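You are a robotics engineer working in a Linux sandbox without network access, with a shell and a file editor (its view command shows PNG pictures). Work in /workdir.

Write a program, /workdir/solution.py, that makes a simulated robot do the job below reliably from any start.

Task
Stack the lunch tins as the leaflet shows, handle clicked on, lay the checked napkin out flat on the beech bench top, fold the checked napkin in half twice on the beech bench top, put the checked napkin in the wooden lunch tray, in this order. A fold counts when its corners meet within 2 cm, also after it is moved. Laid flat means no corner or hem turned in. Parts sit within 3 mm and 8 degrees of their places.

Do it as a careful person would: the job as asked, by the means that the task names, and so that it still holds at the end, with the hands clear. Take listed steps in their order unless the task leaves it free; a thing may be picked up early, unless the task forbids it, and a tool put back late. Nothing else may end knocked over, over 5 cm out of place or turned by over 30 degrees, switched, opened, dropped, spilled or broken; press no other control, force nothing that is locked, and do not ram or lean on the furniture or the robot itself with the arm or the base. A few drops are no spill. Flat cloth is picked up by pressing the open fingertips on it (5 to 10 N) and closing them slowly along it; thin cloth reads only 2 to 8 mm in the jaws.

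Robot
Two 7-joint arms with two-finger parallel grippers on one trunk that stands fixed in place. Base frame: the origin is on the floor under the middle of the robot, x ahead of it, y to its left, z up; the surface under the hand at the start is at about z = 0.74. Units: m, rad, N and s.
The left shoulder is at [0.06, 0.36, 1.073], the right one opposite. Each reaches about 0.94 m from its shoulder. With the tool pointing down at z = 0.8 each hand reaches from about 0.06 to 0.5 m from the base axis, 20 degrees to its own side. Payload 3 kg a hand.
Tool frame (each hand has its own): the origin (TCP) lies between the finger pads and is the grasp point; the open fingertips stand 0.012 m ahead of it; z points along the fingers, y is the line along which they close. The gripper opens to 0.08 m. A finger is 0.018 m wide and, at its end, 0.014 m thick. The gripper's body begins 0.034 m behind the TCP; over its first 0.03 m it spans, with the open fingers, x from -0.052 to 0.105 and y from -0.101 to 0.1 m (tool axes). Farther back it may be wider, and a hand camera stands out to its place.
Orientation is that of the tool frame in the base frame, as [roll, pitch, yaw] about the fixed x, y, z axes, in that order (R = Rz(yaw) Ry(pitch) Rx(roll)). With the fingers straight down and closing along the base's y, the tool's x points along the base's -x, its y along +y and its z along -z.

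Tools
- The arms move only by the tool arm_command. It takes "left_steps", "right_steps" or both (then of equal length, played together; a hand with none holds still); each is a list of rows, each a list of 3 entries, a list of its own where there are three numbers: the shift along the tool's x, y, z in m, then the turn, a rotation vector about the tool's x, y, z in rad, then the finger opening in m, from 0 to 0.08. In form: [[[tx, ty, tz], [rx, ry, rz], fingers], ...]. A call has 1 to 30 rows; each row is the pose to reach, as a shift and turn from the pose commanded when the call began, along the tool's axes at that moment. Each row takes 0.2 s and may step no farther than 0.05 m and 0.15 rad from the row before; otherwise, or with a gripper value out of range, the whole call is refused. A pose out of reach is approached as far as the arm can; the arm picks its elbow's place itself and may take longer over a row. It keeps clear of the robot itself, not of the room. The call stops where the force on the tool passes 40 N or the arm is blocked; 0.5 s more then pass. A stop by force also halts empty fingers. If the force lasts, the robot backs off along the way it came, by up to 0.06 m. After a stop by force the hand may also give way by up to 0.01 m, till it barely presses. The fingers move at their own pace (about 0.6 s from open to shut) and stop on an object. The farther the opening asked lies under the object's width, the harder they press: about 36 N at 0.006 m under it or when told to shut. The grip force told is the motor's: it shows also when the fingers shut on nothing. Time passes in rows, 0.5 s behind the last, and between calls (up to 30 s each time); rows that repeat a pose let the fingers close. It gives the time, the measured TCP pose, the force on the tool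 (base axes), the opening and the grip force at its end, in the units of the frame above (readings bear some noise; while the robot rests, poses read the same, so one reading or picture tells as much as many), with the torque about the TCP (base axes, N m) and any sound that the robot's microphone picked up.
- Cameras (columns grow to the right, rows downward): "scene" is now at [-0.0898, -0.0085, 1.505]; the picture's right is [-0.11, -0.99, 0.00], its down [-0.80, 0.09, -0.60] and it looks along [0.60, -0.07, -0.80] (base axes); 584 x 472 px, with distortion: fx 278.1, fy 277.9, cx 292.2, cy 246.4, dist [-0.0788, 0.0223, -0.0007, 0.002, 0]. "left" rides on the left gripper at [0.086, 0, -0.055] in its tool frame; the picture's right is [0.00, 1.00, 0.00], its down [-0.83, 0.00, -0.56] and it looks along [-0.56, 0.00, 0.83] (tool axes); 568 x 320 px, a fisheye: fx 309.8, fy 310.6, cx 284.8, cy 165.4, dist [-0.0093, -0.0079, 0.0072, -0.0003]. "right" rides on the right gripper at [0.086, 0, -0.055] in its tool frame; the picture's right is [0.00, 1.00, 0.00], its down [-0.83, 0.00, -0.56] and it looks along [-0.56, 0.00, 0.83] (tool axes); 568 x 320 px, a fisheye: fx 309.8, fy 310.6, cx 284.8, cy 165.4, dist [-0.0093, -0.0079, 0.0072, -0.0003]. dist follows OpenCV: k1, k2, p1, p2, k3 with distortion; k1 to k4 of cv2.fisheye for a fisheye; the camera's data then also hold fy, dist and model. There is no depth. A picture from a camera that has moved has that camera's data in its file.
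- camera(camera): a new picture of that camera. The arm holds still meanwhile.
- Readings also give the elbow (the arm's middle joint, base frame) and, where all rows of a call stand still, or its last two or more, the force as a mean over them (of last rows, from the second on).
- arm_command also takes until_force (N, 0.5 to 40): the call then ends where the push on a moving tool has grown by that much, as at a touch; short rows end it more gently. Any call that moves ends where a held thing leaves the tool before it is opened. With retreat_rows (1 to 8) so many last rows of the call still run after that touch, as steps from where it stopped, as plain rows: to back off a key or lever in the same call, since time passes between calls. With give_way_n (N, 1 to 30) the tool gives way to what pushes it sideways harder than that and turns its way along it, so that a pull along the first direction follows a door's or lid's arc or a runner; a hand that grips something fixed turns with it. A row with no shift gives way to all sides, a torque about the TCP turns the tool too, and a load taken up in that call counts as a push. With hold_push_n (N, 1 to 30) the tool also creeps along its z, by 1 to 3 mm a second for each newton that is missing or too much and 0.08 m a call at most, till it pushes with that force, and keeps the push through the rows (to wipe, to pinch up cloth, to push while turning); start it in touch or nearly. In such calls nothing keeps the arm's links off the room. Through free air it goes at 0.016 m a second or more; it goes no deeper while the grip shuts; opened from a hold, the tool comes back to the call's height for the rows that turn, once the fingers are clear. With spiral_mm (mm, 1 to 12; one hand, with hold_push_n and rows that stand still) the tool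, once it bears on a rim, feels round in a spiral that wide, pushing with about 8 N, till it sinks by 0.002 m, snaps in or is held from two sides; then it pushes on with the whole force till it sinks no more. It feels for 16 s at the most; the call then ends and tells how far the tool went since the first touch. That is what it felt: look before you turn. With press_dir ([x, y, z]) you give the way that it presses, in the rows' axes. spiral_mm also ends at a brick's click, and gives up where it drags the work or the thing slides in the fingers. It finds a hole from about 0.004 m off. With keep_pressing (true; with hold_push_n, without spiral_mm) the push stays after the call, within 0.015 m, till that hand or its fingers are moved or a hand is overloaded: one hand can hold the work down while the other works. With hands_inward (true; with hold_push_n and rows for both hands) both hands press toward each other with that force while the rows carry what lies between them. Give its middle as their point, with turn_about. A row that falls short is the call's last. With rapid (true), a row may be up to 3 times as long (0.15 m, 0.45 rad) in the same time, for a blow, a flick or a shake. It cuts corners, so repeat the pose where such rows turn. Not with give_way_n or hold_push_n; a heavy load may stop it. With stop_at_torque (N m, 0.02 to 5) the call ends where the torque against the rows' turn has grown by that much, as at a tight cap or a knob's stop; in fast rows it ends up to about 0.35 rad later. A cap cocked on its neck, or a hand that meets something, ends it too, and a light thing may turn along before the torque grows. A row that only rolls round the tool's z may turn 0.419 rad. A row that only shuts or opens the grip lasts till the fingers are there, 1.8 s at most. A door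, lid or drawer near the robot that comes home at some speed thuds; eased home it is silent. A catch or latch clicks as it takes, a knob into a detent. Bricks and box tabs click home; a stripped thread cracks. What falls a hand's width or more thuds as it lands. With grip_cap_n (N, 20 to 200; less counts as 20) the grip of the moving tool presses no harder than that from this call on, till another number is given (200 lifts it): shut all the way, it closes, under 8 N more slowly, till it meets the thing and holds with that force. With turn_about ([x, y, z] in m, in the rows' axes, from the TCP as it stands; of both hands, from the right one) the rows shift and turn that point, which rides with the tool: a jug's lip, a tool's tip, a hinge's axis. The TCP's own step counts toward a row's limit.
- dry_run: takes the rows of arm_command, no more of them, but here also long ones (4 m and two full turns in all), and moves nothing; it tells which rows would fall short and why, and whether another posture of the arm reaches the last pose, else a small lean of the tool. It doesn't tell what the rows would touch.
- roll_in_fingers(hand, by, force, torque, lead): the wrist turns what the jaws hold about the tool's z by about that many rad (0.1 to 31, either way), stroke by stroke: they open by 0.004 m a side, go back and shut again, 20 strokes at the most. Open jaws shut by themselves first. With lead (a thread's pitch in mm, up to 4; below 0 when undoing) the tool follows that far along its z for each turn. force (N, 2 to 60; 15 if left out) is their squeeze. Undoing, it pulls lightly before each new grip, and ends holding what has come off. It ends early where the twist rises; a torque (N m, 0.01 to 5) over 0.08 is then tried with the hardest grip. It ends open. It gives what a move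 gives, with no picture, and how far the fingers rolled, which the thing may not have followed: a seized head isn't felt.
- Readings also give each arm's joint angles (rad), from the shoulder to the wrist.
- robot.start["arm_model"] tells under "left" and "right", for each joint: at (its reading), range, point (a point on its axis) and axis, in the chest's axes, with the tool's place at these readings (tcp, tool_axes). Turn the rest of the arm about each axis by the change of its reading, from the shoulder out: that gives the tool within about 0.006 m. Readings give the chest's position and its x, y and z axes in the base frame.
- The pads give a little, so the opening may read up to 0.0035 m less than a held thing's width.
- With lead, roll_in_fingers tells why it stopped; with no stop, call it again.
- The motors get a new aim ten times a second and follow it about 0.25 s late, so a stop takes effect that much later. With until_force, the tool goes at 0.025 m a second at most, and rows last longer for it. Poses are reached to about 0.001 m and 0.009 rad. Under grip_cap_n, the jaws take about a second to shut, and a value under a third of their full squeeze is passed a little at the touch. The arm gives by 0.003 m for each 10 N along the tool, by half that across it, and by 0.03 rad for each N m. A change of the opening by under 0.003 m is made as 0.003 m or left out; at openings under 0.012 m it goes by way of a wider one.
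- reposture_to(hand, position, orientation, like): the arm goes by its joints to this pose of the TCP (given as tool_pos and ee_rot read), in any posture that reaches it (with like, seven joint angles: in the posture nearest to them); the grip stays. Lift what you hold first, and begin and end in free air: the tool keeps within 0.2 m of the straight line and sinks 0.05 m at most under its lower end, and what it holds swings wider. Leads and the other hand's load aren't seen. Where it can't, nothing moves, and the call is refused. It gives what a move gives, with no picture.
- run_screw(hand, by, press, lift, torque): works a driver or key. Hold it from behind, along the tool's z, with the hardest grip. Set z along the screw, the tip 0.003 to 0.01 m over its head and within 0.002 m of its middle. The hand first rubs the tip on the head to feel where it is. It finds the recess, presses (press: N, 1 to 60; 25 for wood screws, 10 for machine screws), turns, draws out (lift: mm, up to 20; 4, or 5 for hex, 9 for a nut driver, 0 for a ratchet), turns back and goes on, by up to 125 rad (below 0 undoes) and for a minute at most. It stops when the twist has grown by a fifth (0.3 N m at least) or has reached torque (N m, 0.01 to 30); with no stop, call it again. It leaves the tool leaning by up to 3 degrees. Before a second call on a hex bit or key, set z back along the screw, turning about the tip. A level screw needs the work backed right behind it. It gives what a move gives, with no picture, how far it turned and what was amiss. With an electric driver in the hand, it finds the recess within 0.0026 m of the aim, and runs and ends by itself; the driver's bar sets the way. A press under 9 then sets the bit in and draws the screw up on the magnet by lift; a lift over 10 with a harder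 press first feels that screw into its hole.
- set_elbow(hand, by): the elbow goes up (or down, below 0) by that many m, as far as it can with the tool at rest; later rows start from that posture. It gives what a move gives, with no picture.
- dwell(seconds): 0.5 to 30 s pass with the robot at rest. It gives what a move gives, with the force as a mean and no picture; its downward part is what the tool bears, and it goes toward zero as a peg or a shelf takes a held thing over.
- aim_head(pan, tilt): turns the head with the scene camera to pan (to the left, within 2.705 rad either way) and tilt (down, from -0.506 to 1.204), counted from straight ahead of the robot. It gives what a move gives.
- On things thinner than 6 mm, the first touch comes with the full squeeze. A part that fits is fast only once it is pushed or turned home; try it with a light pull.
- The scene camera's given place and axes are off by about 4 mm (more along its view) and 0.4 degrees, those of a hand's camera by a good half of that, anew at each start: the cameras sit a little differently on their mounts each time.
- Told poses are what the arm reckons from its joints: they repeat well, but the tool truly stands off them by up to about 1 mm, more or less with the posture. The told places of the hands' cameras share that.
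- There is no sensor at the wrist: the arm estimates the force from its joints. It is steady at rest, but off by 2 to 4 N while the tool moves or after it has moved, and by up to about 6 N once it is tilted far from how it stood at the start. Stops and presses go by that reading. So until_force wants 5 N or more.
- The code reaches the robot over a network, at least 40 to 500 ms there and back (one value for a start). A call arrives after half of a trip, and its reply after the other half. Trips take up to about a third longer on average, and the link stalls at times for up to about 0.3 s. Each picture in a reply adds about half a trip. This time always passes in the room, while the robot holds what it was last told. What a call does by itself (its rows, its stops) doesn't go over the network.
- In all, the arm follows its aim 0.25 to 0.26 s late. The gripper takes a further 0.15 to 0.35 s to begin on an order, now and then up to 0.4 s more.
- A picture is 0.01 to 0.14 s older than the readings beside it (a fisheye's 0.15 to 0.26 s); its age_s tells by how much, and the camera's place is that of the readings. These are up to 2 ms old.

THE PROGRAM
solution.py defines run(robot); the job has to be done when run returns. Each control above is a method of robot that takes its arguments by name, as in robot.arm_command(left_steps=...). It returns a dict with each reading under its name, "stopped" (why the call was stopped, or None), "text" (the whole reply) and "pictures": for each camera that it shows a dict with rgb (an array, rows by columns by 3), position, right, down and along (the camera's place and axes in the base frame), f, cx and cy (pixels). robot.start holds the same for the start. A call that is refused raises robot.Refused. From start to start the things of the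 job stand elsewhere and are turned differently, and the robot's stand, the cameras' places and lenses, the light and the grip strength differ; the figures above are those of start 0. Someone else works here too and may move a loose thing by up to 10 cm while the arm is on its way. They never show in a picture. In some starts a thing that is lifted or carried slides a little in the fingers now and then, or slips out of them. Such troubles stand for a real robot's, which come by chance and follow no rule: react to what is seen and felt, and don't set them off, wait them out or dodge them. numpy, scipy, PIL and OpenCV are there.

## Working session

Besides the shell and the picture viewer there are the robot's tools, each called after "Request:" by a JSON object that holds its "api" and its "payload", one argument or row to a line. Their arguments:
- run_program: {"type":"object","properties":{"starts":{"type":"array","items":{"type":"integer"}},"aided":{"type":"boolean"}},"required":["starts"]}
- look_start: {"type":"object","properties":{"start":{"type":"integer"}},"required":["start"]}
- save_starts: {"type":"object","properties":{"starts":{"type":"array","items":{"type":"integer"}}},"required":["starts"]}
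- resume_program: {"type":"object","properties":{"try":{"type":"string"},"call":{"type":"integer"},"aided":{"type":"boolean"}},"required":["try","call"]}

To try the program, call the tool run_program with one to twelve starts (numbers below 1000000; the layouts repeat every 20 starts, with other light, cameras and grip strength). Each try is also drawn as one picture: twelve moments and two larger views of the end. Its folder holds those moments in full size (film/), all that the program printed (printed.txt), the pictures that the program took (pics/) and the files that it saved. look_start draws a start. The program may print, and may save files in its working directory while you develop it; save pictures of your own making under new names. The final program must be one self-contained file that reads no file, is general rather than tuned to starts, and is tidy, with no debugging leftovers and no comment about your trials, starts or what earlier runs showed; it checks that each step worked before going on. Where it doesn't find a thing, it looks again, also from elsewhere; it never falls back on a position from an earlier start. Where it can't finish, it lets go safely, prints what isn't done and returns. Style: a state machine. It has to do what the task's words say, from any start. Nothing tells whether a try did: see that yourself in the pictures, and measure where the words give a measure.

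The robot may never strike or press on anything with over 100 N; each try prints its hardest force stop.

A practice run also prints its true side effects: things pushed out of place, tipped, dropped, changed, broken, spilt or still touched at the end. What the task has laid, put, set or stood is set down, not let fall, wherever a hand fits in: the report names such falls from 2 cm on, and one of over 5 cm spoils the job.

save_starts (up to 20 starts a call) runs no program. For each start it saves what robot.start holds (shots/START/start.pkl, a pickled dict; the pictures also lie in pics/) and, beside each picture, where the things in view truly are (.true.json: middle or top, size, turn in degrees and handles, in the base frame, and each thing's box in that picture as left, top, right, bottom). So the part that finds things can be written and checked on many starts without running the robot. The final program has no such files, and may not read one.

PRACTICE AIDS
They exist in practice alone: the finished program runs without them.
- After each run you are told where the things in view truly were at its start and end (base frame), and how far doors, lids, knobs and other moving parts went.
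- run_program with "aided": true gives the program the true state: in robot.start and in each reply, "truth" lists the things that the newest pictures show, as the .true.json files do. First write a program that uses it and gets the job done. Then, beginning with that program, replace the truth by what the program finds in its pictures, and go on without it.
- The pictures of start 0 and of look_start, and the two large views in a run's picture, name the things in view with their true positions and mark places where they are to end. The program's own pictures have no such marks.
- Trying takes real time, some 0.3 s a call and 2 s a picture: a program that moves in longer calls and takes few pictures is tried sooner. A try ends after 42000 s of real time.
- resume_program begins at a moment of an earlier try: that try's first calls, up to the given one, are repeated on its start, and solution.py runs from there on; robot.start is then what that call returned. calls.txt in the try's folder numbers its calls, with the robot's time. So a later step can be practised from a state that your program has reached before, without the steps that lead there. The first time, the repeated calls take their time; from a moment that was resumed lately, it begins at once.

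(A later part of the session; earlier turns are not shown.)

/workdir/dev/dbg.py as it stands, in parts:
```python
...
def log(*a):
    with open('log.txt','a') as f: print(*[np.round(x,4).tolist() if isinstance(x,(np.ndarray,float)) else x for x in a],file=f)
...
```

Request:
{"api": "run_program", "payload": {
  "starts": [1,2,3,5,7,8,10,11,12,16,17,18],
  "aided": true
}}

```text
start 1: the program ran to its end; ended at 184 s after 94 calls; force stops 2, the hardest at 55 N; side effects: none; picture: runs/023_start1/film.png
truly, at the start (base frame, m): green lunch carrier middle [0.41, 0.26, 0.831], turned -91.0 degrees; yellow enamel tin middle [0.387, 0.424, 0.774], turned -91.0 degrees; red enamel tin middle [0.517, 0.422, 0.774], turned -91.0 degrees; white enamel lid middle [0.54, 0.258, 0.767], turned -91.0 degrees; wooden carrier handle middle [0.614, 0.414, 0.76], turned -91.0 degrees; checked napkin middle [0.54, -0.031, 0.77], its own corners [[0.574, -0.049, 0.741], [0.527, -0.156, 0.741], [0.601, -0.035, 0.786], [0.466, 0.106, 0.768]], 20% lying open; beech bench top top [0.68, -0.03, 0.74], turned -90.0 degrees; lunch tray top [0.461, -0.307, 0.745], turned -91.0 degrees; wooden lunch tray middle [0.461, -0.307, 0.755], turned -91.0 degrees; brown prep board middle [0.481, 0.341, 0.746], turned -91.0 degrees; oblong dish middle [0.71, -0.46, 0.75], turned -90.0 degrees
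truly, at the end (base frame, m): green lunch carrier middle [0.41, 0.26, 0.831], turned -91.0 degrees; yellow enamel tin middle [0.387, 0.424, 0.774], turned -91.0 degrees; red enamel tin middle [0.517, 0.422, 0.774], turned -91.0 degrees; white enamel lid middle [0.54, 0.258, 0.767], turned -91.0 degrees; wooden carrier handle middle [0.614, 0.414, 0.76], turned -91.0 degrees; checked napkin middle [0.542, 0.033, 0.744], its own corners [[0.456, 0.131, 0.741], [0.45, 0.113, 0.741], [0.512, 0.11, 0.743], [0.496, 0.12, 0.742]], 28% lying open; beech bench top top [0.68, -0.03, 0.74], turned -90.0 degrees; lunch tray top [0.47, -0.499, 0.745], turned -90.0 degrees; brown prep board middle [0.481, 0.341, 0.746], turned -91.0 degrees; lunch tins leaflet middle [0.884, 0.343, 0.873], turned -85.0 degrees
not done

start 2: the program ran to its end; ended at 294 s after 122 calls; force stops 0; side effects: none; picture: runs/023_start2/film.png
truly, at the start (base frame, m): green lunch carrier middle [0.475, 0.181, 0.831], turned -91.0 degrees; yellow enamel tin middle [0.452, 0.345, 0.774], turned -91.0 degrees; red enamel tin middle [0.582, 0.343, 0.774], turned -91.0 degrees; white enamel lid middle [0.605, 0.179, 0.767], turned -91.0 degrees; wooden carrier handle middle [0.705, 0.379, 0.76], turned -100.0 degrees; checked napkin middle [0.599, -0.127, 0.767], its own corners [[0.626, -0.131, 0.741], [0.565, -0.235, 0.741], [0.661, -0.127, 0.769], [0.559, 0.03, 0.774]], 19% lying open; beech bench top top [0.73, -0.13, 0.74], turned -90.0 degrees; lunch tray top [0.516, -0.381, 0.745], turned -73.0 degrees; wooden lunch tray middle [0.516, -0.381, 0.755], turned -73.0 degrees; brown prep board middle [0.546, 0.262, 0.746], turned -91.0 degrees; lunch tins leaflet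 middle [0.883, 0.221, 0.873], turned -104.0 degrees
truly, at the end (base frame, m): green lunch carrier middle [0.475, 0.181, 0.831], turned -91.0 degrees; yellow enamel tin middle [0.452, 0.345, 0.774], turned -91.0 degrees; red enamel tin middle [0.582, 0.343, 0.774], turned -91.0 degrees; white enamel lid middle [0.605, 0.179, 0.767], turned -91.0 degrees; wooden carrier handle middle [0.705, 0.379, 0.76], turned -100.0 degrees; checked napkin middle [0.574, -0.162, 0.742], its own corners [[0.465, -0.003, 0.758], [0.465, -0.006, 0.747], [0.766, -0.186, 0.741], [0.767, -0.183, 0.741]], 51% lying open; beech bench top top [0.73, -0.13, 0.74], turned -90.0 degrees; lunch tray top [0.52, -0.599, 0.745], turned -90.0 degrees; brown prep board middle [0.546, 0.262, 0.746], turned -91.0 degrees
time limit

start 3: the program ran to its end; ended at 249 s after 93 calls; force stops 1, the hardest at 56 N; side effects: none; picture: runs/023_start3/film.png
truly, at the start (base frame, m): green lunch carrier middle [0.406, 0.277, 0.831], turned -100.0 degrees; yellow enamel tin middle [0.41, 0.442, 0.774], turned -100.0 degrees; red enamel tin middle [0.538, 0.42, 0.774], turned -100.0 degrees; white enamel lid middle [0.534, 0.254, 0.767], turned -100.0 degrees; wooden carrier handle middle [0.632, 0.397, 0.76], turned -100.0 degrees; checked napkin middle [0.54, -0.031, 0.77], its own corners [[0.574, -0.049, 0.741], [0.527, -0.156, 0.741], [0.601, -0.035, 0.786], [0.466, 0.106, 0.768]], 20% lying open; beech bench top top [0.68, -0.03, 0.74], turned -90.0 degrees; lunch tray top [0.459, -0.394, 0.745], turned -98.0 degrees; brown prep board middle [0.489, 0.345, 0.746], turned -100.0 degrees; wooden lunch tray middle [0.459, -0.394, 0.755], turned -98.0 degrees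; oblong dish middle [0.71, -0.46, 0.75], turned -90.0 degrees; olive soap middle [0.79, -0.46, 0.754], turned -90.0 degrees; lunch tins leaflet middle [0.916, 0.236, 0.873], turned -101.0 degrees
truly, at the end (base frame, m): green lunch carrier middle [0.406, 0.277, 0.831], turned -100.0 degrees; yellow enamel tin middle [0.41, 0.442, 0.774], turned -100.0 degrees; red enamel tin middle [0.538, 0.42, 0.774], turned -100.0 degrees; white enamel lid middle [0.534, 0.254, 0.767], turned -100.0 degrees; wooden carrier handle middle [0.632, 0.397, 0.76], turned -100.0 degrees; checked napkin middle [0.554, 0.05, 0.744], its own corners [[0.638, 0.123, 0.759], [0.636, 0.13, 0.754], [0.668, 0.104, 0.741], [0.616, 0.143, 0.741]], 28% lying open; beech bench top top [0.68, -0.03, 0.74], turned -90.0 degrees; lunch tray top [0.47, -0.499, 0.745], turned -90.0 degrees; brown prep board middle [0.489, 0.345, 0.746], turned -100.0 degrees; lunch tins leaflet middle [0.923, 0.236, 0.873], turned -99.0 degrees
not done

start 5: the program ran to its end; ended at 149 s after 66 calls; force stops 0; side effects: none; picture: runs/023_start5/film.png
truly, at the start (base frame, m): green lunch carrier middle [0.426, 0.211, 0.831], turned -89.0 degrees; yellow enamel tin middle [0.399, 0.375, 0.774], turned -89.0 degrees; red enamel tin middle [0.529, 0.377, 0.774], turned -89.0 degrees; white enamel lid middle [0.556, 0.213, 0.767], turned -89.0 degrees; wooden carrier handle middle [0.647, 0.412, 0.76], turned -82.0 degrees; checked napkin middle [0.54, -0.081, 0.77], its own corners [[0.574, -0.099, 0.741], [0.527, -0.206, 0.741], [0.601, -0.085, 0.786], [0.466, 0.056, 0.768]], 20% lying open; beech bench top top [0.68, -0.08, 0.74], turned -90.0 degrees; lunch tray top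 [0.482, -0.365, 0.745], turned -80.0 degrees; wooden lunch tray middle [0.482, -0.365, 0.755], turned -80.0 degrees; brown prep board middle [0.495, 0.294, 0.746], turned -89.0 degrees
truly, at the end (base frame, m): green lunch carrier middle [0.426, 0.211, 0.831], turned -89.0 degrees; yellow enamel tin middle [0.399, 0.375, 0.774], turned -89.0 degrees; red enamel tin middle [0.529, 0.377, 0.774], turned -89.0 degrees; white enamel lid middle [0.556, 0.213, 0.767], turned -89.0 degrees; wooden carrier handle middle [0.647, 0.412, 0.76], turned -82.0 degrees; checked napkin middle [0.539, -0.012, 0.744], its own corners [[0.469, 0.095, 0.741], [0.461, 0.081, 0.741], [0.499, 0.081, 0.746], [0.492, 0.082, 0.745]], 28% lying open; beech bench top top [0.68, -0.08, 0.74], turned -90.0 degrees; lunch tray top [0.471, -0.55, 0.745], turned -90.0 degrees; brown prep board middle [0.495, 0.294, 0.746], turned -89.0 degrees; lunch tins leaflet middle [0.9, 0.24, 0.873], turned -95.0 degrees
not done

start 7: the program ran to its end; ended at 255 s after 103 calls; force stops 1, the hardest at 40 N; side effects: none; picture: runs/023_start7/film.png
truly, at the start (base frame, m): green lunch carrier middle [0.422, 0.166, 0.831], turned -94.0 degrees; yellow enamel tin middle [0.407, 0.331, 0.774], turned -94.0 degrees; red enamel tin middle [0.537, 0.323, 0.774], turned -94.0 degrees; white enamel lid middle [0.551, 0.158, 0.767], turned -94.0 degrees; wooden carrier handle middle [0.648, 0.299, 0.76], turned -94.0 degrees; checked napkin middle [0.54, -0.131, 0.77], its own corners [[0.574, -0.149, 0.741], [0.527, -0.256, 0.741], [0.601, -0.135, 0.786], [0.466, 0.006, 0.768]], 20% lying open; beech bench top top [0.68, -0.13, 0.74], turned -90.0 degrees; lunch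 tray top [0.44, -0.491, 0.745], turned -82.0 degrees; brown prep board middle [0.497, 0.243, 0.746], turned -94.0 degrees; lunch tins leaflet middle [0.949, 0.153, 0.873], turned -92.0 degrees; wooden lunch tray middle [0.44, -0.491, 0.755], turned -82.0 degrees; oblong dish middle [0.71, -0.56, 0.75], turned -90.0 degrees
truly, at the end (base frame, m): green lunch carrier middle [0.421, 0.167, 0.831], turned -95.0 degrees; yellow enamel tin middle [0.407, 0.331, 0.774], turned -94.0 degrees; red enamel tin middle [0.537, 0.323, 0.774], turned -94.0 degrees; white enamel lid middle [0.551, 0.158, 0.767], turned -94.0 degrees; wooden carrier handle middle [0.648, 0.299, 0.76], turned -94.0 degrees; checked napkin middle [0.558, -0.064, 0.744], its own corners [[0.644, 0.006, 0.741], [0.657, 0.0, 0.741], [0.677, -0.041, 0.741], [0.654, -0.005, 0.741]], 27% lying open; beech bench top top [0.68, -0.13, 0.74], turned -90.0 degrees; lunch tray top [0.471, -0.599, 0.745], turned -90.0 degrees; brown prep board middle [0.497, 0.243, 0.746], turned -94.0 degrees; lunch tins leaflet middle [0.949, 0.153, 0.873], turned -92.0 degrees
not done

start 8: the program ran to its end; ended at 160 s after 62 calls; force stops 0; side effects: lunch carrier is still touched; lunch napkin is still touched; picture: runs/023_start8/film.png
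truly, at the start (base frame, m): green lunch carrier middle [0.478, 0.193, 0.831], turned -96.0 degrees; yellow enamel tin middle [0.47, 0.358, 0.774], turned -96.0 degrees; red enamel tin middle [0.599, 0.345, 0.774], turned -96.0 degrees; white enamel lid middle [0.608, 0.18, 0.767], turned -96.0 degrees; wooden carrier handle middle [0.695, 0.328, 0.76], turned -96.0 degrees; checked napkin middle [0.59, -0.131, 0.77], its own corners [[0.624, -0.149, 0.741], [0.577, -0.256, 0.741], [0.651, -0.135, 0.786], [0.516, 0.006, 0.768]], 20% lying open; beech bench top top [0.73, -0.13, 0.74], turned -90.0 degrees; lunch tray top [0.497, -0.469, 0.745], turned -92.0 degrees; brown prep board middle [0.556, 0.267, 0.746], turned -96.0 degrees; wooden lunch tray middle [0.497, -0.469, 0.755], turned -92.0 degrees; oblong dish middle [0.76, -0.56, 0.75], turned -90.0 degrees
truly, at the end (base frame, m): green lunch carrier middle [0.478, 0.194, 0.831], turned -96.0 degrees; yellow enamel tin middle [0.47, 0.358, 0.774], turned -96.0 degrees; red enamel tin middle [0.599, 0.345, 0.774], turned -96.0 degrees; white enamel lid middle [0.608, 0.18, 0.767], turned -96.0 degrees; wooden carrier handle middle [0.695, 0.328, 0.76], turned -96.0 degrees; checked napkin middle [0.536, -0.092, 0.747], its own corners [[0.47, 0.033, 0.741], [0.409, -0.078, 0.741], [0.538, -0.092, 0.742], [0.518, 0.017, 0.762]], 33% lying open; beech bench top top [0.73, -0.13, 0.74], turned -90.0 degrees; lunch tray top [0.52, -0.6, 0.745], turned -90.0 degrees; brown prep board middle [0.556, 0.267, 0.746], turned -96.0 degrees; wooden urn handle middle [0.5, -0.132, 0.357], turned -90.0 degrees; wooden urn handle middle [0.5, -0.207, 0.357], turned -90.0 degrees; brass samovar foot middle [0.61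, 0.097, 0.366], turned -90.0 degrees; green prep board middle [0.615, 0.097, 0.345], turned -90.0 degrees
not done

start 10: the program ran to its end; ended at 149 s after 75 calls; force stops 1, the hardest at 51 N; side effects: none; picture: runs/023_start10/film.png
truly, at the start (base frame, m): green lunch carrier middle [0.339, 0.278, 0.831], turned -87.0 degrees; yellow enamel tin middle [0.305, 0.441, 0.774], turned -87.0 degrees; red enamel tin middle [0.435, 0.448, 0.774], turned -87.0 degrees; white enamel lid middle [0.468, 0.285, 0.767], turned -87.0 degrees; wooden carrier handle middle [0.554, 0.426, 0.76], turned -92.0 degrees; checked napkin middle [0.44, -0.031, 0.77], its own corners [[0.474, -0.049, 0.741], [0.427, -0.156, 0.741], [0.501, -0.035, 0.786], [0.366, 0.106, 0.768]], 20% lying open; beech bench top top [0.58, -0.03, 0.74], turned -90.0 degrees; lunch tray top [0.359, -0.342, 0.745], turned -98.0 degrees; brown prep board middle [0.404, 0.364, 0.746], turned -87.0 degrees; lunch tins leaflet middle [0.776, 0.318, 0.873], turned -79.0 degrees; wooden lunch tray middle [0.359, -0.342, 0.755], turned -98.0 degrees; oblong dish middle [0.61, -0.46, 0.75], turned -90.0 degrees; olive soap middle [0.69, -0.46, 0.754], turned -90.0 degrees
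truly, at the end (base frame, m): green lunch carrier middle [0.339, 0.278, 0.831], turned -87.0 degrees; yellow enamel tin middle [0.305, 0.441, 0.774], turned -87.0 degrees; red enamel tin middle [0.435, 0.448, 0.774], turned -87.0 degrees; white enamel lid middle [0.468, 0.285, 0.767], turned -87.0 degrees; wooden carrier handle middle [0.554, 0.426, 0.76], turned -92.0 degrees; checked napkin middle [0.557, -0.11, 0.742], its own corners [[0.749, -0.114, 0.741], [0.748, -0.144, 0.747], [0.447, 0.043, 0.741], [0.435, 0.044, 0.741]], 51% lying open; beech bench top top [0.58, -0.03, 0.74], turned -90.0 degrees; lunch tray top [0.37, -0.498, 0.745], turned -90.0 degrees; brown prep board middle [0.404, 0.364, 0.746], turned -87.0 degrees; lunch tins leaflet middle [0.781, 0.319, 0.873], turned -78.0 degrees
not done

start 11: the program ran to its end; ended at 291 s after 123 calls; force stops 1, the hardest at 70 N; side effects: lunch napkin is still touched; picture: runs/023_start11/film.png
truly, at the start (base frame, m): green lunch carrier middle [0.381, 0.25, 0.831], turned -92.0 degrees; yellow enamel tin middle [0.363, 0.415, 0.774], turned -92.0 degrees; red enamel tin middle [0.493, 0.41, 0.774], turned -92.0 degrees; white enamel lid middle [0.511, 0.245, 0.767], turned -92.0 degrees; wooden carrier handle middle [0.589, 0.399, 0.76], turned -92.0 degrees; checked napkin middle [0.49, -0.081, 0.77], its own corners [[0.524, -0.099, 0.741], [0.477, -0.206, 0.741], [0.551, -0.085, 0.786], [0.416, 0.056, 0.768]], 20% lying open; beech bench top top [0.63, -0.08, 0.74], turned -90.0 degrees; lunch tray top [0.439, -0.404, 0.745], turned -75.0 degrees; lunch tins leaflet middle [0.787, 0.247, 0.873], turned -106.0 degrees; wooden lunch tray middle [0.439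, -0.404, 0.755], turned -75.0 degrees; oblong dish middle [0.66, -0.51, 0.75], turned -90.0 degrees; olive soap middle [0.74, -0.51, 0.754], turned -90.0 degrees; brown prep board middle [0.455, 0.329, 0.746], turned -92.0 degrees
truly, at the end (base frame, m): green lunch carrier middle [0.381, 0.25, 0.831], turned -92.0 degrees; yellow enamel tin middle [0.363, 0.415, 0.774], turned -92.0 degrees; red enamel tin middle [0.493, 0.41, 0.774], turned -92.0 degrees; white enamel lid middle [0.511, 0.245, 0.767], turned -92.0 degrees; wooden carrier handle middle [0.589, 0.399, 0.76], turned -92.0 degrees; checked napkin middle [0.572, -0.331, 0.771], its own corners [[0.628, -0.233, 0.762], [0.637, -0.48, 0.867], [0.523, -0.305, 0.747], [0.552, -0.127, 0.753]], 30% lying open; beech bench top top [0.63, -0.08, 0.74], turned -90.0 degrees; lunch tray top [0.449, -0.554, 0.745], turned -91.0 degrees; oblong dish middle [0.66, -0.51, 0.75], turned -90.0 degrees; olive soap middle [0.74, -0.51, 0.754], turned -90.0 degrees; wooden lunch tray middle [0.449, -0.554, 0.755], turned -91.0 degrees; brown prep board middle [0.455, 0.329, 0.746], turned -92.0 degrees; lunch tins leaflet middle [0.791, 0.247, 0.873], turned -105.0 degrees
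time limit

start 12: the program ran to its end; ended at 230 s after 102 calls; force stops 0; side effects: none; picture: runs/023_start12/film.png
truly, at the start (base frame, m): green lunch carrier middle [0.491, 0.247, 0.831], turned -89.0 degrees; yellow enamel tin middle [0.462, 0.41, 0.774], turned -89.0 degrees; red enamel tin middle [0.592, 0.413, 0.774], turned -89.0 degrees; white enamel lid middle [0.621, 0.25, 0.767], turned -89.0 degrees; wooden carrier handle middle [0.689, 0.409, 0.76], turned -89.0 degrees; checked napkin middle [0.591, -0.078, 0.768], its own corners [[0.624, -0.098, 0.74], [0.57, -0.19, 0.741], [0.64, -0.076, 0.782], [0.575, 0.037, 0.774]], 16% lying open; beech bench top top [0.73, -0.08, 0.74], turned -90.0 degrees; lunch tray top [0.531, -0.352, 0.745], turned -64.0 degrees; brown prep board middle [0.559, 0.33, 0.746], turned -89.0 degrees; lunch tins leaflet middle [0.866, 0.293, 0.873], turned -85.0 degrees; wooden lunch tray middle [0.531, -0.352, 0.755], turned -64.0 degrees
truly, at the end (base frame, m): green lunch carrier middle [0.491, 0.247, 0.831], turned -89.0 degrees; yellow enamel tin middle [0.462, 0.41, 0.774], turned -89.0 degrees; red enamel tin middle [0.592, 0.413, 0.774], turned -89.0 degrees; white enamel lid middle [0.621, 0.25, 0.767], turned -89.0 degrees; wooden carrier handle middle [0.689, 0.409, 0.76], turned -89.0 degrees; checked napkin middle [0.566, -0.15, 0.742], its own corners [[0.461, 0.003, 0.752], [0.753, -0.162, 0.741], [0.76, -0.168, 0.741], [0.463, -0.005, 0.752]], 50% lying open; beech bench top top [0.73, -0.08, 0.74], turned -90.0 degrees; lunch tray top [0.52, -0.547, 0.745], turned -90.0 degrees; wooden lunch tray middle [0.52, -0.547, 0.755], turned -90.0 degrees; brown prep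 board middle [0.559, 0.33, 0.746], turned -89.0 degrees
not done

start 16: the program ran to its end; ended at 290 s after 136 calls; force stops 0; side effects: none; picture: runs/023_start16/film.png
truly, at the start (base frame, m): green lunch carrier middle [0.47, 0.163, 0.831], turned -89.0 degrees; yellow enamel tin middle [0.442, 0.326, 0.774], turned -89.0 degrees; red enamel tin middle [0.572, 0.328, 0.774], turned -89.0 degrees; white enamel lid middle [0.6, 0.165, 0.767], turned -89.0 degrees; wooden carrier handle middle [0.669, 0.323, 0.76], turned -89.0 degrees; checked napkin middle [0.603, -0.111, 0.766], its own corners [[0.625, -0.138, 0.741], [0.563, -0.227, 0.743], [0.643, -0.166, 0.746], [0.608, 0.007, 0.741]], 18% lying open; beech bench top top [0.73, -0.13, 0.74], turned -90.0 degrees; lunch tray top [0.524, -0.388, 0.745], turned -66.0 degrees; wooden lunch tray middle [0.524, -0.388, 0.755], turned -66.0 degrees; brown prep board middle [0.538, 0.246, 0.746], turned -89.0 degrees; oblong dish middle [0.76, -0.56, 0.75], turned -90.0 degrees; lunch tins leaflet middle [0.966, 0.115, 0.873], turned -81.0 degrees; olive soap middle [0.84, -0.56, 0.754], turned -90.0 degrees
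truly, at the end (base frame, m): green lunch carrier middle [0.47, 0.163, 0.831], turned -89.0 degrees; yellow enamel tin middle [0.442, 0.326, 0.774], turned -89.0 degrees; red enamel tin middle [0.572, 0.328, 0.774], turned -89.0 degrees; white enamel lid middle [0.6, 0.165, 0.767], turned -89.0 degrees; wooden carrier handle middle [0.669, 0.323, 0.76], turned -89.0 degrees; checked napkin middle [0.57, -0.156, 0.742], its own corners [[0.47, 0.006, 0.76], [0.758, -0.18, 0.741], [0.754, -0.188, 0.741], [0.474, 0.002, 0.758]], 50% lying open; beech bench top top [0.73, -0.13, 0.74], turned -90.0 degrees; lunch tray top [0.52, -0.599, 0.745], turned -90.0 degrees; brown prep board middle [0.538, 0.246, 0.746], turned -89.0 degrees
time limit

start 17: the program ran to its end; ended at 263 s after 107 calls; force stops 2, the hardest at 58 N; side effects: none; picture: runs/023_start17/film.png
truly, at the start (base frame, m): green lunch carrier middle [0.475, 0.208, 0.831], turned -90.0 degrees; yellow enamel tin middle [0.45, 0.372, 0.774], turned -90.0 degrees; red enamel tin middle [0.58, 0.372, 0.774], turned -90.0 degrees; white enamel lid middle [0.605, 0.208, 0.767], turned -90.0 degrees; wooden carrier handle middle [0.71, 0.435, 0.759], turned -6.0 degrees; checked napkin middle [0.589, -0.078, 0.769], its own corners [[0.627, -0.094, 0.741], [0.568, -0.186, 0.74], [0.641, -0.068, 0.795], [0.518, 0.058, 0.772]], 19% lying open; beech bench top top [0.73, -0.08, 0.74], turned -90.0 degrees; lunch tray top [0.522, -0.345, 0.745], turned -65.0 degrees; brown prep board middle [0.545, 0.29, 0.746], turned -90.0 degrees; wooden lunch tray middle [0.522, -0.345, 0.755], turned -65.0 degrees; lunch tins leaflet middle [0.956, 0.276, 0.873], turned -85.0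 degrees
truly, at the end (base frame, m): green lunch carrier middle [0.475, 0.208, 0.831], turned -90.0 degrees; yellow enamel tin middle [0.45, 0.372, 0.774], turned -90.0 degrees; red enamel tin middle [0.58, 0.372, 0.774], turned -90.0 degrees; white enamel lid middle [0.605, 0.208, 0.767], turned -90.0 degrees; wooden carrier handle middle [0.71, 0.435, 0.759], turned -6.0 degrees; checked napkin middle [0.604, -0.153, 0.759], its own corners [[0.558, -0.15, 0.741], [0.555, -0.138, 0.741], [0.668, -0.162, 0.741], [0.712, -0.162, 0.741]], 15% lying open; beech bench top top [0.73, -0.08, 0.74], turned -90.0 degrees; lunch tray top [0.521, -0.55, 0.745], turned -90.0 degrees; brown prep board middle [0.545, 0.29, 0.746], turned -90.0 degrees; wooden lunch tray middle [0.521, -0.55, 0.755], turned -90.0 degrees; oblong dish middle [0.76, -0.51, 0.75], turned -90.0 degrees
not done

start 18: the program ran to its end; ended at 255 s after 101 calls; force stops 0; side effects: none; picture: runs/023_start18/film.png
truly, at the start (base frame, m): green lunch carrier middle [0.38, 0.133, 0.831], turned -99.0 degrees; yellow enamel tin middle [0.38, 0.299, 0.774], turned -99.0 degrees; red enamel tin middle [0.508, 0.279, 0.774], turned -99.0 degrees; white enamel lid middle [0.508, 0.113, 0.767], turned -99.0 degrees; wooden carrier handle middle [0.603, 0.257, 0.76], turned -99.0 degrees; checked napkin middle [0.49, -0.181, 0.77], its own corners [[0.524, -0.199, 0.741], [0.477, -0.306, 0.741], [0.551, -0.185, 0.786], [0.416, -0.044, 0.768]], 20% lying open; beech bench top top [0.63, -0.18, 0.74], turned -90.0 degrees; lunch tray top [0.387, -0.536, 0.745], turned -95.0 degrees; brown prep board middle [0.461, 0.203, 0.746], turned -99.0 degrees; wooden lunch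 tray middle [0.387, -0.536, 0.755], turned -95.0 degrees; lunch tins leaflet middle [0.874, 0.17, 0.873], turned -93.0 degrees
truly, at the end (base frame, m): green lunch carrier middle [0.38, 0.133, 0.831], turned -99.0 degrees; yellow enamel tin middle [0.38, 0.299, 0.774], turned -99.0 degrees; red enamel tin middle [0.508, 0.279, 0.774], turned -99.0 degrees; white enamel lid middle [0.508, 0.113, 0.767], turned -99.0 degrees; wooden carrier handle middle [0.603, 0.257, 0.76], turned -99.0 degrees; checked napkin middle [0.575, -0.282, 0.757], its own corners [[0.491, -0.227, 0.741], [0.595, -0.364, 0.744], [0.568, -0.37, 0.772], [0.607, -0.301, 0.793]], 21% lying open; beech bench top top [0.63, -0.18, 0.74], turned -90.0 degrees; lunch tray top [0.42, -0.649, 0.745], turned -90.0 degrees; brown prep board middle [0.461, 0.203, 0.746], turned -99.0 degrees; oblong dish middle [0.66, -0.61, 0.75], turned -90.0 degrees; olive soap middle [0.74, -0.61, 0.754], turned -90.0 degrees; wooden lunch tray middle [0.42, -0.649, 0.755], turned -90.0 degrees
not done
```

```bash
cd /workdir; cat > dev/lg.sh <<'E'
#!/bin/bash
r=$1; shift
for s in "$@"; do echo "== $s"; cat /workdir/runs/${r}_start$s/log.txt | grep -v -E "${SKIP:-refine|strips|apex ease}" | sed -e 's/^ *//' -e 's/ t=\([0-9]*\)\.[0-9]\]/ \1]/' -e "s/[()']//g" -e 's/, /,/g' -e 's/ top 0\./ ^/' | cut -c1-${W:-150}; done
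E
chmod +x dev/lg.sh; dev/lg.sh 023 1 3 5 7 8 10
```

```text
== 1
site [0.565,-0.115] stroke 0.0 ridge False ends -1
[8 16] flatten open 0.20 ^825 [[574,-49,0],[527,-156,0],[601,-35,45],[466,106,27]]
flat? 0.2025 0.0 0.352 0
[10 20] close_look open 0.20 ^825 [[574,-49,0],[527,-156,0],[601,-35,45],[466,106,27]]
[11 20] take_first_corner open 0.20 ^825 [[574,-49,0],[527,-156,0],[601,-35,45],[466,106,27]]
[14 t=29] press [r,1.8,14.1,7]
[18 38] take_far_end open 0.33 ^867 [[577,-142,32],[635,-435,112],[519,-227,10],[541,-33,4]]
[21 t=47] press [l,11.2,12.2,9]
[29 61] take_apex open 0.46 ^775 [[472,-46,7],[566,-345,1],[398,-87,1],[711,68,10]]
[32 t=69] press [l,2.0,13.8,7]
[39 83] flatten open 0.97 ^756 [[737,-287,0],[394,-289,2],[375,50,7],[721,69,1]]
flat? 1.0116 0.8551 0.01 4
FLAT
[42 t=93] press [l,2.0,13.6,8,r,2.0,14.4,7]
[49 108] folded open 0.50 ^756 [[753,-111,9],[750,-120,7],[433,28,0],[434,33,6]]
folded [0.005,0.0049,0.0027,0.0042] 1.0455
FOLD1
[51 112] close_look open 0.50 ^756 [[753,-111,9],[750,-120,7],[433,28,0],[434,33,6]]
[52 112] close_look open 0.50 ^756 [[753,-111,9],[750,-120,7],[433,28,0],[434,33,6]]
[55 t=119] press [l,12.4,15.7,2,r,16.4,15.6,2]
[55 118] stopped in row 8 left hand: the force on the tool passed its limit at 49 N the readings
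w [0.0018,0.0032]
[63 131] folded open 0.50 ^762 [[736,-119,10],[733,-126,8],[415,27,0],[437,29,0]]
folded [-0.002,0.004,0.0026,0.0046] 1.0308
[65 135] close_look open 0.50 ^762 [[736,-119,10],[733,-126,8],[415,27,0],[437,29,0]]
[66 135] close_look open 0.50 ^762 [[736,-119,10],[733,-126,8],[415,27,0],[437,29,0]]
[69 t=142] press [l,4.4,15.4,3,r,4.0,15.6,3]
[69 142] stopped in row 10 left hand: the force on the tool passed its limit at 55 N the reading
w [0.002,0.0036]
[76 153] folded open 0.50 ^761 [[736,-118,10],[733,-125,8],[416,26,0],[437,24,0]]
folded [-0.009,0.004,0.0096,0.0058] 1.0308
[78 157] close_look open 0.50 ^761 [[736,-118,10],[733,-125,8],[416,26,0],[437,24,0]]
[79 157] close_look open 0.50 ^761 [[736,-118,10],[733,-125,8],[416,26,0],[437,24,0]]
[82 t=165] press [l,3.6,15.1,7,r,4.4,15.9,8]
w [0.0036,0.004]
drape [0.565,0.035] [-0.9962,0.0872]
[86 171] spy open 0.30 ^881 [[445,129,0],[441,110,0],[611,100,120],[611,110,123]]
[87 171] spy open 0.29 ^881 [[445,129,0],[441,110,0],[611,100,120],[611,110,122]]
hands [array[0.61029502,0.09377594,0.8795    ],array[ 0.59940055,-0.0307484 , 0.8795    ]]
[89 174] spy open 0.28 ^763 [[444,131,0],[439,112,0],[501,110,1],[501,120,4]]
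hands [array[0.50071361,0.10336307,0.7595    ],array[ 0.48981914,-0.02116127, 0.7595    ]]
[94 184] folded open 0.28 ^761 [[456,131,0],[450,113,0],[512,110,2],[496,120,1]]
folded [0.0198,0.0124,0.0222,0.0052] 1.1825
FOLD2 not neat
== 3
site [0.565,-0.115] stroke 0.0 ridge True ends 1
[8 16] flatten open 0.20 ^825 [[574,-49,0],[527,-156,0],[601,-35,45],[466,106,27]]
flat? 0.1935 0.0 0.352 0
[10 20] close_look open 0.20 ^825 [[574,-49,0],[527,-156,0],[601,-35,45],[466,106,27]]
[11 20] take_first_corner open 0.20 ^825 [[574,-49,0],[527,-156,0],[601,-35,45],[466,106,27]]
[14 t=31] press [r,0.0,13.7,8]
[21 t=47] press [r,1.7,13.3,6]
[25 57] take_far_end open 0.41 ^870 [[535,-195,13],[641,-437,129],[636,-211,0],[403,-132,43]]
[28 t=67] press [l,2.0,13.7,9]
[35 82] take_apex open 0.42 ^775 [[484,-43,0],[623,-341,16],[477,-53,7],[687,78,26]]
[38 t=91] press [l,2.0,14.2,9]
[45 109] flatten open 0.91 ^758 [[727,-293,0],[386,-282,3],[394,47,0],[720,59,7]]
flat? 0.9114 0.0868 0.0095 2
[47 114] close_look open 0.91 ^758 [[727,-293,0],[386,-282,3],[394,47,0],[720,59,7]]
[48 114] close_look open 0.91 ^758 [[727,-293,0],[386,-282,3],[394,47,0],[720,59,7]]
[51 t=126] press [l,1.7,16.5,12,r,1.7,13.3,8]
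w [0.0017,0.0017]
[58 144] flatten open 0.96 ^751 [[746,-281,2],[402,-281,0],[407,71,0],[750,55,6]]
flat? 0.9467 0.6128 0.0079 4
[60 149] close_look open 0.96 ^751 [[746,-281,2],[402,-281,0],[407,71,0],[750,55,6]]
[61 149] close_look open 0.96 ^751 [[746,-281,2],[402,-281,0],[407,71,0],[750,55,6]]
[64 t=158] press [l,13.3,13.5,1,r,14.3,13.4,2]
[64 157] stopped in row 8 right hand: the force on the tool passed its limit at 56 N the reading
w [0.002,0.0024]
[72 183] flatten open 0.98 ^754 [[727,-289,4],[386,-293,0],[373,55,0],[720,58,9]]
flat? 0.9687 0.7764 0.0114 4
FLAT
[75 t=195] press [l,2.0,13.7,9,r,2.0,13.6,9]
[82 212] folded open 0.51 ^757 [[745,-171,12],[746,-152,11],[451,43,2],[463,36,10]]
folded [-0.0047,-0.0097,0.0048,0.0005] 0.9715
FOLD1
[85 t=227] press [l,3.1,15.5,15,r,12.2,14.9,17]
ridge w [0.0027,0.0119]
[93 248] folded open 0.28 ^764 [[638,123,18],[636,130,13],[668,104,0],[616,143,0]]
folded [0.0033,-0.0042,0.0194,-0.001] 1.0518
FOLD2 not neat
== 5
site [0.565,-0.165] stroke 0.0 ridge False ends 1
[8 18] flatten open 0.20 ^825 [[574,-99,0],[527,-206,0],[601,-85,45],[466,56,27]]
flat? 0.1965 0.0 0.352 0
[10 22] close_look open 0.20 ^825 [[574,-99,0],[527,-206,0],[601,-85,45],[466,56,27]]
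[11 22] take_first_corner open 0.20 ^825 [[574,-99,0],[527,-206,0],[601,-85,45],[466,56,27]]
[14 t=32] press [r,1.9,13.5,7]
[18 42] take_far_end open 0.44 ^869 [[605,-379,0],[634,-487,114],[470,-423,0],[494,-87,16]]
[21 t=50] press [l,2.1,13.2,9]
[28 64] take_apex open 0.49 ^772 [[425,-145,0],[563,-400,3],[402,-123,0],[707,8,11]]
[31 t=72] press [l,2.1,13.3,8]
[38 88] flatten open 0.97 ^754 [[742,-327,0],[402,-346,0],[366,-19,3],[708,24,3]]
flat? 0.9838 0.9142 0.0116 4
FLAT
[41 t=99] press [l,1.9,13.3,9,r,1.9,13.6,9]
[48 114] folded open 0.50 ^767 [[728,-187,14],[715,-203,12],[429,-13,2],[430,-7,2]]
folded [-0.0054,-0.0012,0.0008,-0.0043] 0.9903
FOLD1
[50 119] close_look open 0.50 ^767 [[728,-187,14],[715,-203,12],[429,-13,2],[430,-7,2]]
[51 119] close_look open 0.50 ^767 [[728,-187,14],[715,-203,12],[429,-13,2],[430,-7,2]]
[54 t=128] press [l,3.0,15.0,8,r,3.8,14.8,8]
w [0.003,0.0037]
drape [0.565,-0.015] [-0.9825,0.1862]
[58 135] spy open 0.29 ^883 [[457,93,0],[451,77,0],[618,55,124],[618,61,121]]
[59 135] spy open 0.29 ^883 [[457,93,0],[451,77,0],[618,55,124],[619,61,121]]
hands [array[0.61593654,0.03896035,0.8795    ],array[ 0.59266481,-0.08385426, 0.8795    ]]
[61 138] spy open 0.27 ^763 [[456,92,0],[451,77,0],[510,76,6],[510,81,3]]
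hands [array[0.50785969,0.05943947,0.7595    ],array[ 0.48458796,-0.06337513, 0.7595    ]]
[66 148] folded open 0.28 ^761 [[469,95,0],[461,81,0],[499,81,5],[492,82,4]]
folded [0.0131,0.0079,0.0178,0.0016] 1.1233
FOLD2 not neat
== 7
site [0.565,-0.215] stroke 0.0 ridge True ends 1
[8 17] flatten open 0.20 ^825 [[574,-149,0],[527,-256,0],[601,-135,45],[466,6,27]]
flat? 0.1981 0.0 0.352 0
[10 21] close_look open 0.20 ^825 [[574,-149,0],[527,-256,0],[601,-135,45],[466,6,27]]
[11 21] take_first_corner open 0.20 ^825 [[574,-149,0],[527,-256,0],[601,-135,45],[466,6,27]]
[14 t=30] press [r,2.2,13.7,8]
[18 39] take_far_end open 0.50 ^872 [[532,-375,12],[631,-542,113],[554,-396,0],[538,-129,19]]
[21 t=48] press [l,2.2,13.7,8]
[28 63] take_apex open 0.47 ^776 [[417,-203,0],[558,-449,1],[408,-180,0],[713,-32,14]]
[31 t=71] press [l,2.2,13.7,8]
[38 87] flatten open 0.46 ^772 [[373,-89,0],[412,-395,0],[370,-72,9],[703,-66,3]]
flat? 0.4455 0.0 0.352 0
[40 92] close_look open 0.46 ^772 [[373,-89,0],[412,-395,0],[370,-72,9],[703,-66,3]]
[41 92] take_first_corner open 0.46 ^772 [[373,-89,0],[412,-395,0],[370,-72,9],[703,-66,3]]
[44 t=99] press [r,33.1,12.3,1]
[44 98] stopped in row 5 right hand: the force on the tool passed its limit at 40 N the reading
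[49 111] take_far_end open 0.42 ^884 [[574,-369,4],[645,-546,109],[596,-371,0],[437,-172,0]]
[52 t=119] press [l,1.7,13.6,7]
[59 133] take_apex open 0.45 ^781 [[448,-214,0],[613,-452,-1],[440,-209,0],[717,-31,24]]
[62 t=140] press [l,2.2,14.0,8]
[69 162] flatten open 0.89 ^774 [[679,-349,6],[428,-387,0],[366,-69,3],[709,-43,2]]
flat? 0.8937 0.0 0.352 2
[71 168] close_look open 0.89 ^774 [[679,-349,6],[428,-387,0],[366,-69,3],[709,-43,2]]
[72 168] close_look open 0.89 ^774 [[679,-349,6],[428,-387,0],[366,-69,3],[709,-43,2]]
[75 t=175] press [l,1.7,13.7,7,r,1.9,13.7,12]
w [0.0017,0.0019]
[82 194] flatten open 0.98 ^756 [[697,-14,0],[756,-358,0],[406,-410,5],[364,-67,15]]
flat? 0.9814 0.8917 0.0061 4
FLAT
[85 t=205] press [l,2.2,13.3,10,r,2.2,14.0,9]
[92 221] folded open 0.51 ^755 [[455,1,0],[756,-182,0],[754,-186,0],[452,0,0]]
folded [-0.0006,-0.0017,0.0026,0.0029] 1.0111
FOLD1
[95 t=240] press [l,2.9,16.0,14,r,3.1,15.4,8]
ridge w [0.0029,0.0029]
[103 254] folded open 0.27 ^766 [[644,6,0],[657,0,0],[677,-41,0],[654,-5,0]]
folded [0.0036,-0.0086,0.0195,0.0087] 1.0734
FOLD2 not neat
== 8
site [0.575,-0.215] stroke 0.04 ridge False ends 1
[8 17] flatten open 0.20 ^825 [[624,-149,0],[577,-256,0],[651,-135,45],[516,6,27]]
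flat? 0.1995 0.0 0.352 0
[10 22] close_look open 0.20 ^825 [[624,-149,0],[577,-256,0],[651,-135,45],[516,6,27]]
[11 22] take_first_corner open 0.20 ^825 [[624,-149,0],[577,-256,0],[651,-135,45],[516,6,27]]
[14 t=33] press [r,2.0,13.5,8]
[18 44] take_far_end open 0.45 ^871 [[548,-300,16],[648,-541,114],[597,-393,0],[475,-157,22]]
[21 t=54] press [l,2.5,13.6,9]
[28 70] take_apex open 0.50 ^771 [[481,-190,0],[616,-447,2],[456,-173,1],[756,-25,22]]
[31 t=79] press [l,2.0,13.6,6]
[38 96] flatten open 0.98 ^754 [[756,-385,0],[418,-403,0],[380,-75,9],[726,-32,1]]
flat? 0.9827 0.8226 0.0117 4
FLAT
[41 t=108] press [l,2.0,13.6,8,r,2.0,13.5,8]
[48 126] folded open 0.50 ^756 [[757,-213,6],[752,-194,4],[458,1,0],[472,0,3]]
folded [0.002,-0.0104,0.0046,0.0024] 0.982
FOLD1
[50 131] close_look open 0.50 ^756 [[757,-213,6],[752,-194,4],[458,1,0],[472,0,3]]
[51 131] close_look open 0.50 ^756 [[757,-213,6],[752,-194,4],[458,1,0],[472,0,3]]
[54 t=143] press [l,12.5,15.0,10,r,4.0,15.0,8]
w [0.0125,0.004]
drape [0.575,-0.065] [-0.9825,0.1862]
[59 154] spy open 0.36 ^880 [[469,33,0],[410,-78,0],[562,-90,37],[622,1,134]]
[60 154] spy open 0.36 ^880 [[469,33,0],[410,-78,0],[561,-90,37],[622,1,134]]
hands [array[ 0.62593654,-0.01103965, 0.8795    ],array[ 0.60266481,-0.13385426, 0.8795    ]]
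[61 158] stopped in row 7 left hand: the arm was blocked hand on something outside; the command
TROUBLE stopped in row 7 left hand: the arm was blocked hand on something outside; the commanded pose is []
[62 159] stopped in row 1 left hand: the arm was blocked; the commanded pose is now the measured 
TROUBLE2 stopped in row 1 left hand: the arm was blocked; the commanded pose is now the measured one
== 10
site [0.565,-0.115] stroke 0.04 ridge False ends -1
[8 14] flatten open 0.20 ^825 [[474,-49,0],[427,-156,0],[501,-35,45],[366,106,27]]
flat? 0.191 0.0 0.352 0
[10 17] close_look open 0.20 ^825 [[474,-49,0],[427,-156,0],[501,-35,45],[366,106,27]]
[11 17] take_first_corner open 0.20 ^825 [[474,-49,0],[427,-156,0],[501,-35,45],[366,106,27]]
[14 t=26] press [r,2.2,13.4,3]
[18 35] take_far_end open 0.41 ^870 [[634,-291,0],[633,-441,113],[600,-277,0],[445,-61,17]]
[21 t=43] press [l,2.5,13.7,8]
[28 57] take_apex open 0.50 ^774 [[430,-49,0],[608,-275,1],[401,-33,5],[671,176,10]]
[31 t=64] press [l,1.8,13.6,8]
[38 79] flatten open 0.97 ^751 [[747,-276,0],[393,-290,0],[379,49,4],[719,75,0]]
flat? 0.9756 0.8894 0.007 4
FLAT
[41 t=88] press [l,2.2,13.5,6,r,2.2,13.5,5]
[48 104] folded open 0.51 ^756 [[755,-141,3],[750,-148,2],[453,38,0],[452,45,2]]
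folded [-0.0044,0.0013,0.0018,0.001] 1.0126
FOLD1
[50 108] close_look open 0.51 ^756 [[755,-141,3],[750,-148,2],[453,38,0],[452,45,2]]
[51 108] close_look open 0.51 ^756 [[755,-141,3],[750,-148,2],[453,38,0],[452,45,2]]
[54 t=115] press [l,1.8,15.5,8,r,3.2,17.0,11]
w [0.0018,0.0018]
[61 126] folded open 0.50 ^756 [[755,-140,2],[752,-148,2],[462,35,0],[464,27,1]]
folded [-0.0063,0.0013,-0.0086,0.0019] 0.9914
[63 130] close_look open 0.50 ^756 [[755,-140,2],[752,-148,2],[462,35,0],[464,27,1]]
[64 130] close_look open 0.50 ^756 [[755,-140,2],[752,-148,2],[462,35,0],[464,27,1]]
[67 t=136] press [l,36.7,14.8,2,r,21.6,14.7,3]
[67 135] stopped in row 7 left hand: the force on the tool passed its limit at 51 N the readings
w [0.0018,0.0018]
[75 148] folded open 0.51 ^760 [[749,-114,0],[748,-144,6],[447,43,0],[435,44,0]]
folded [-0.0117,0.0024,0.0185,-0.0009] 1.0138
FOLD2 not neat
```

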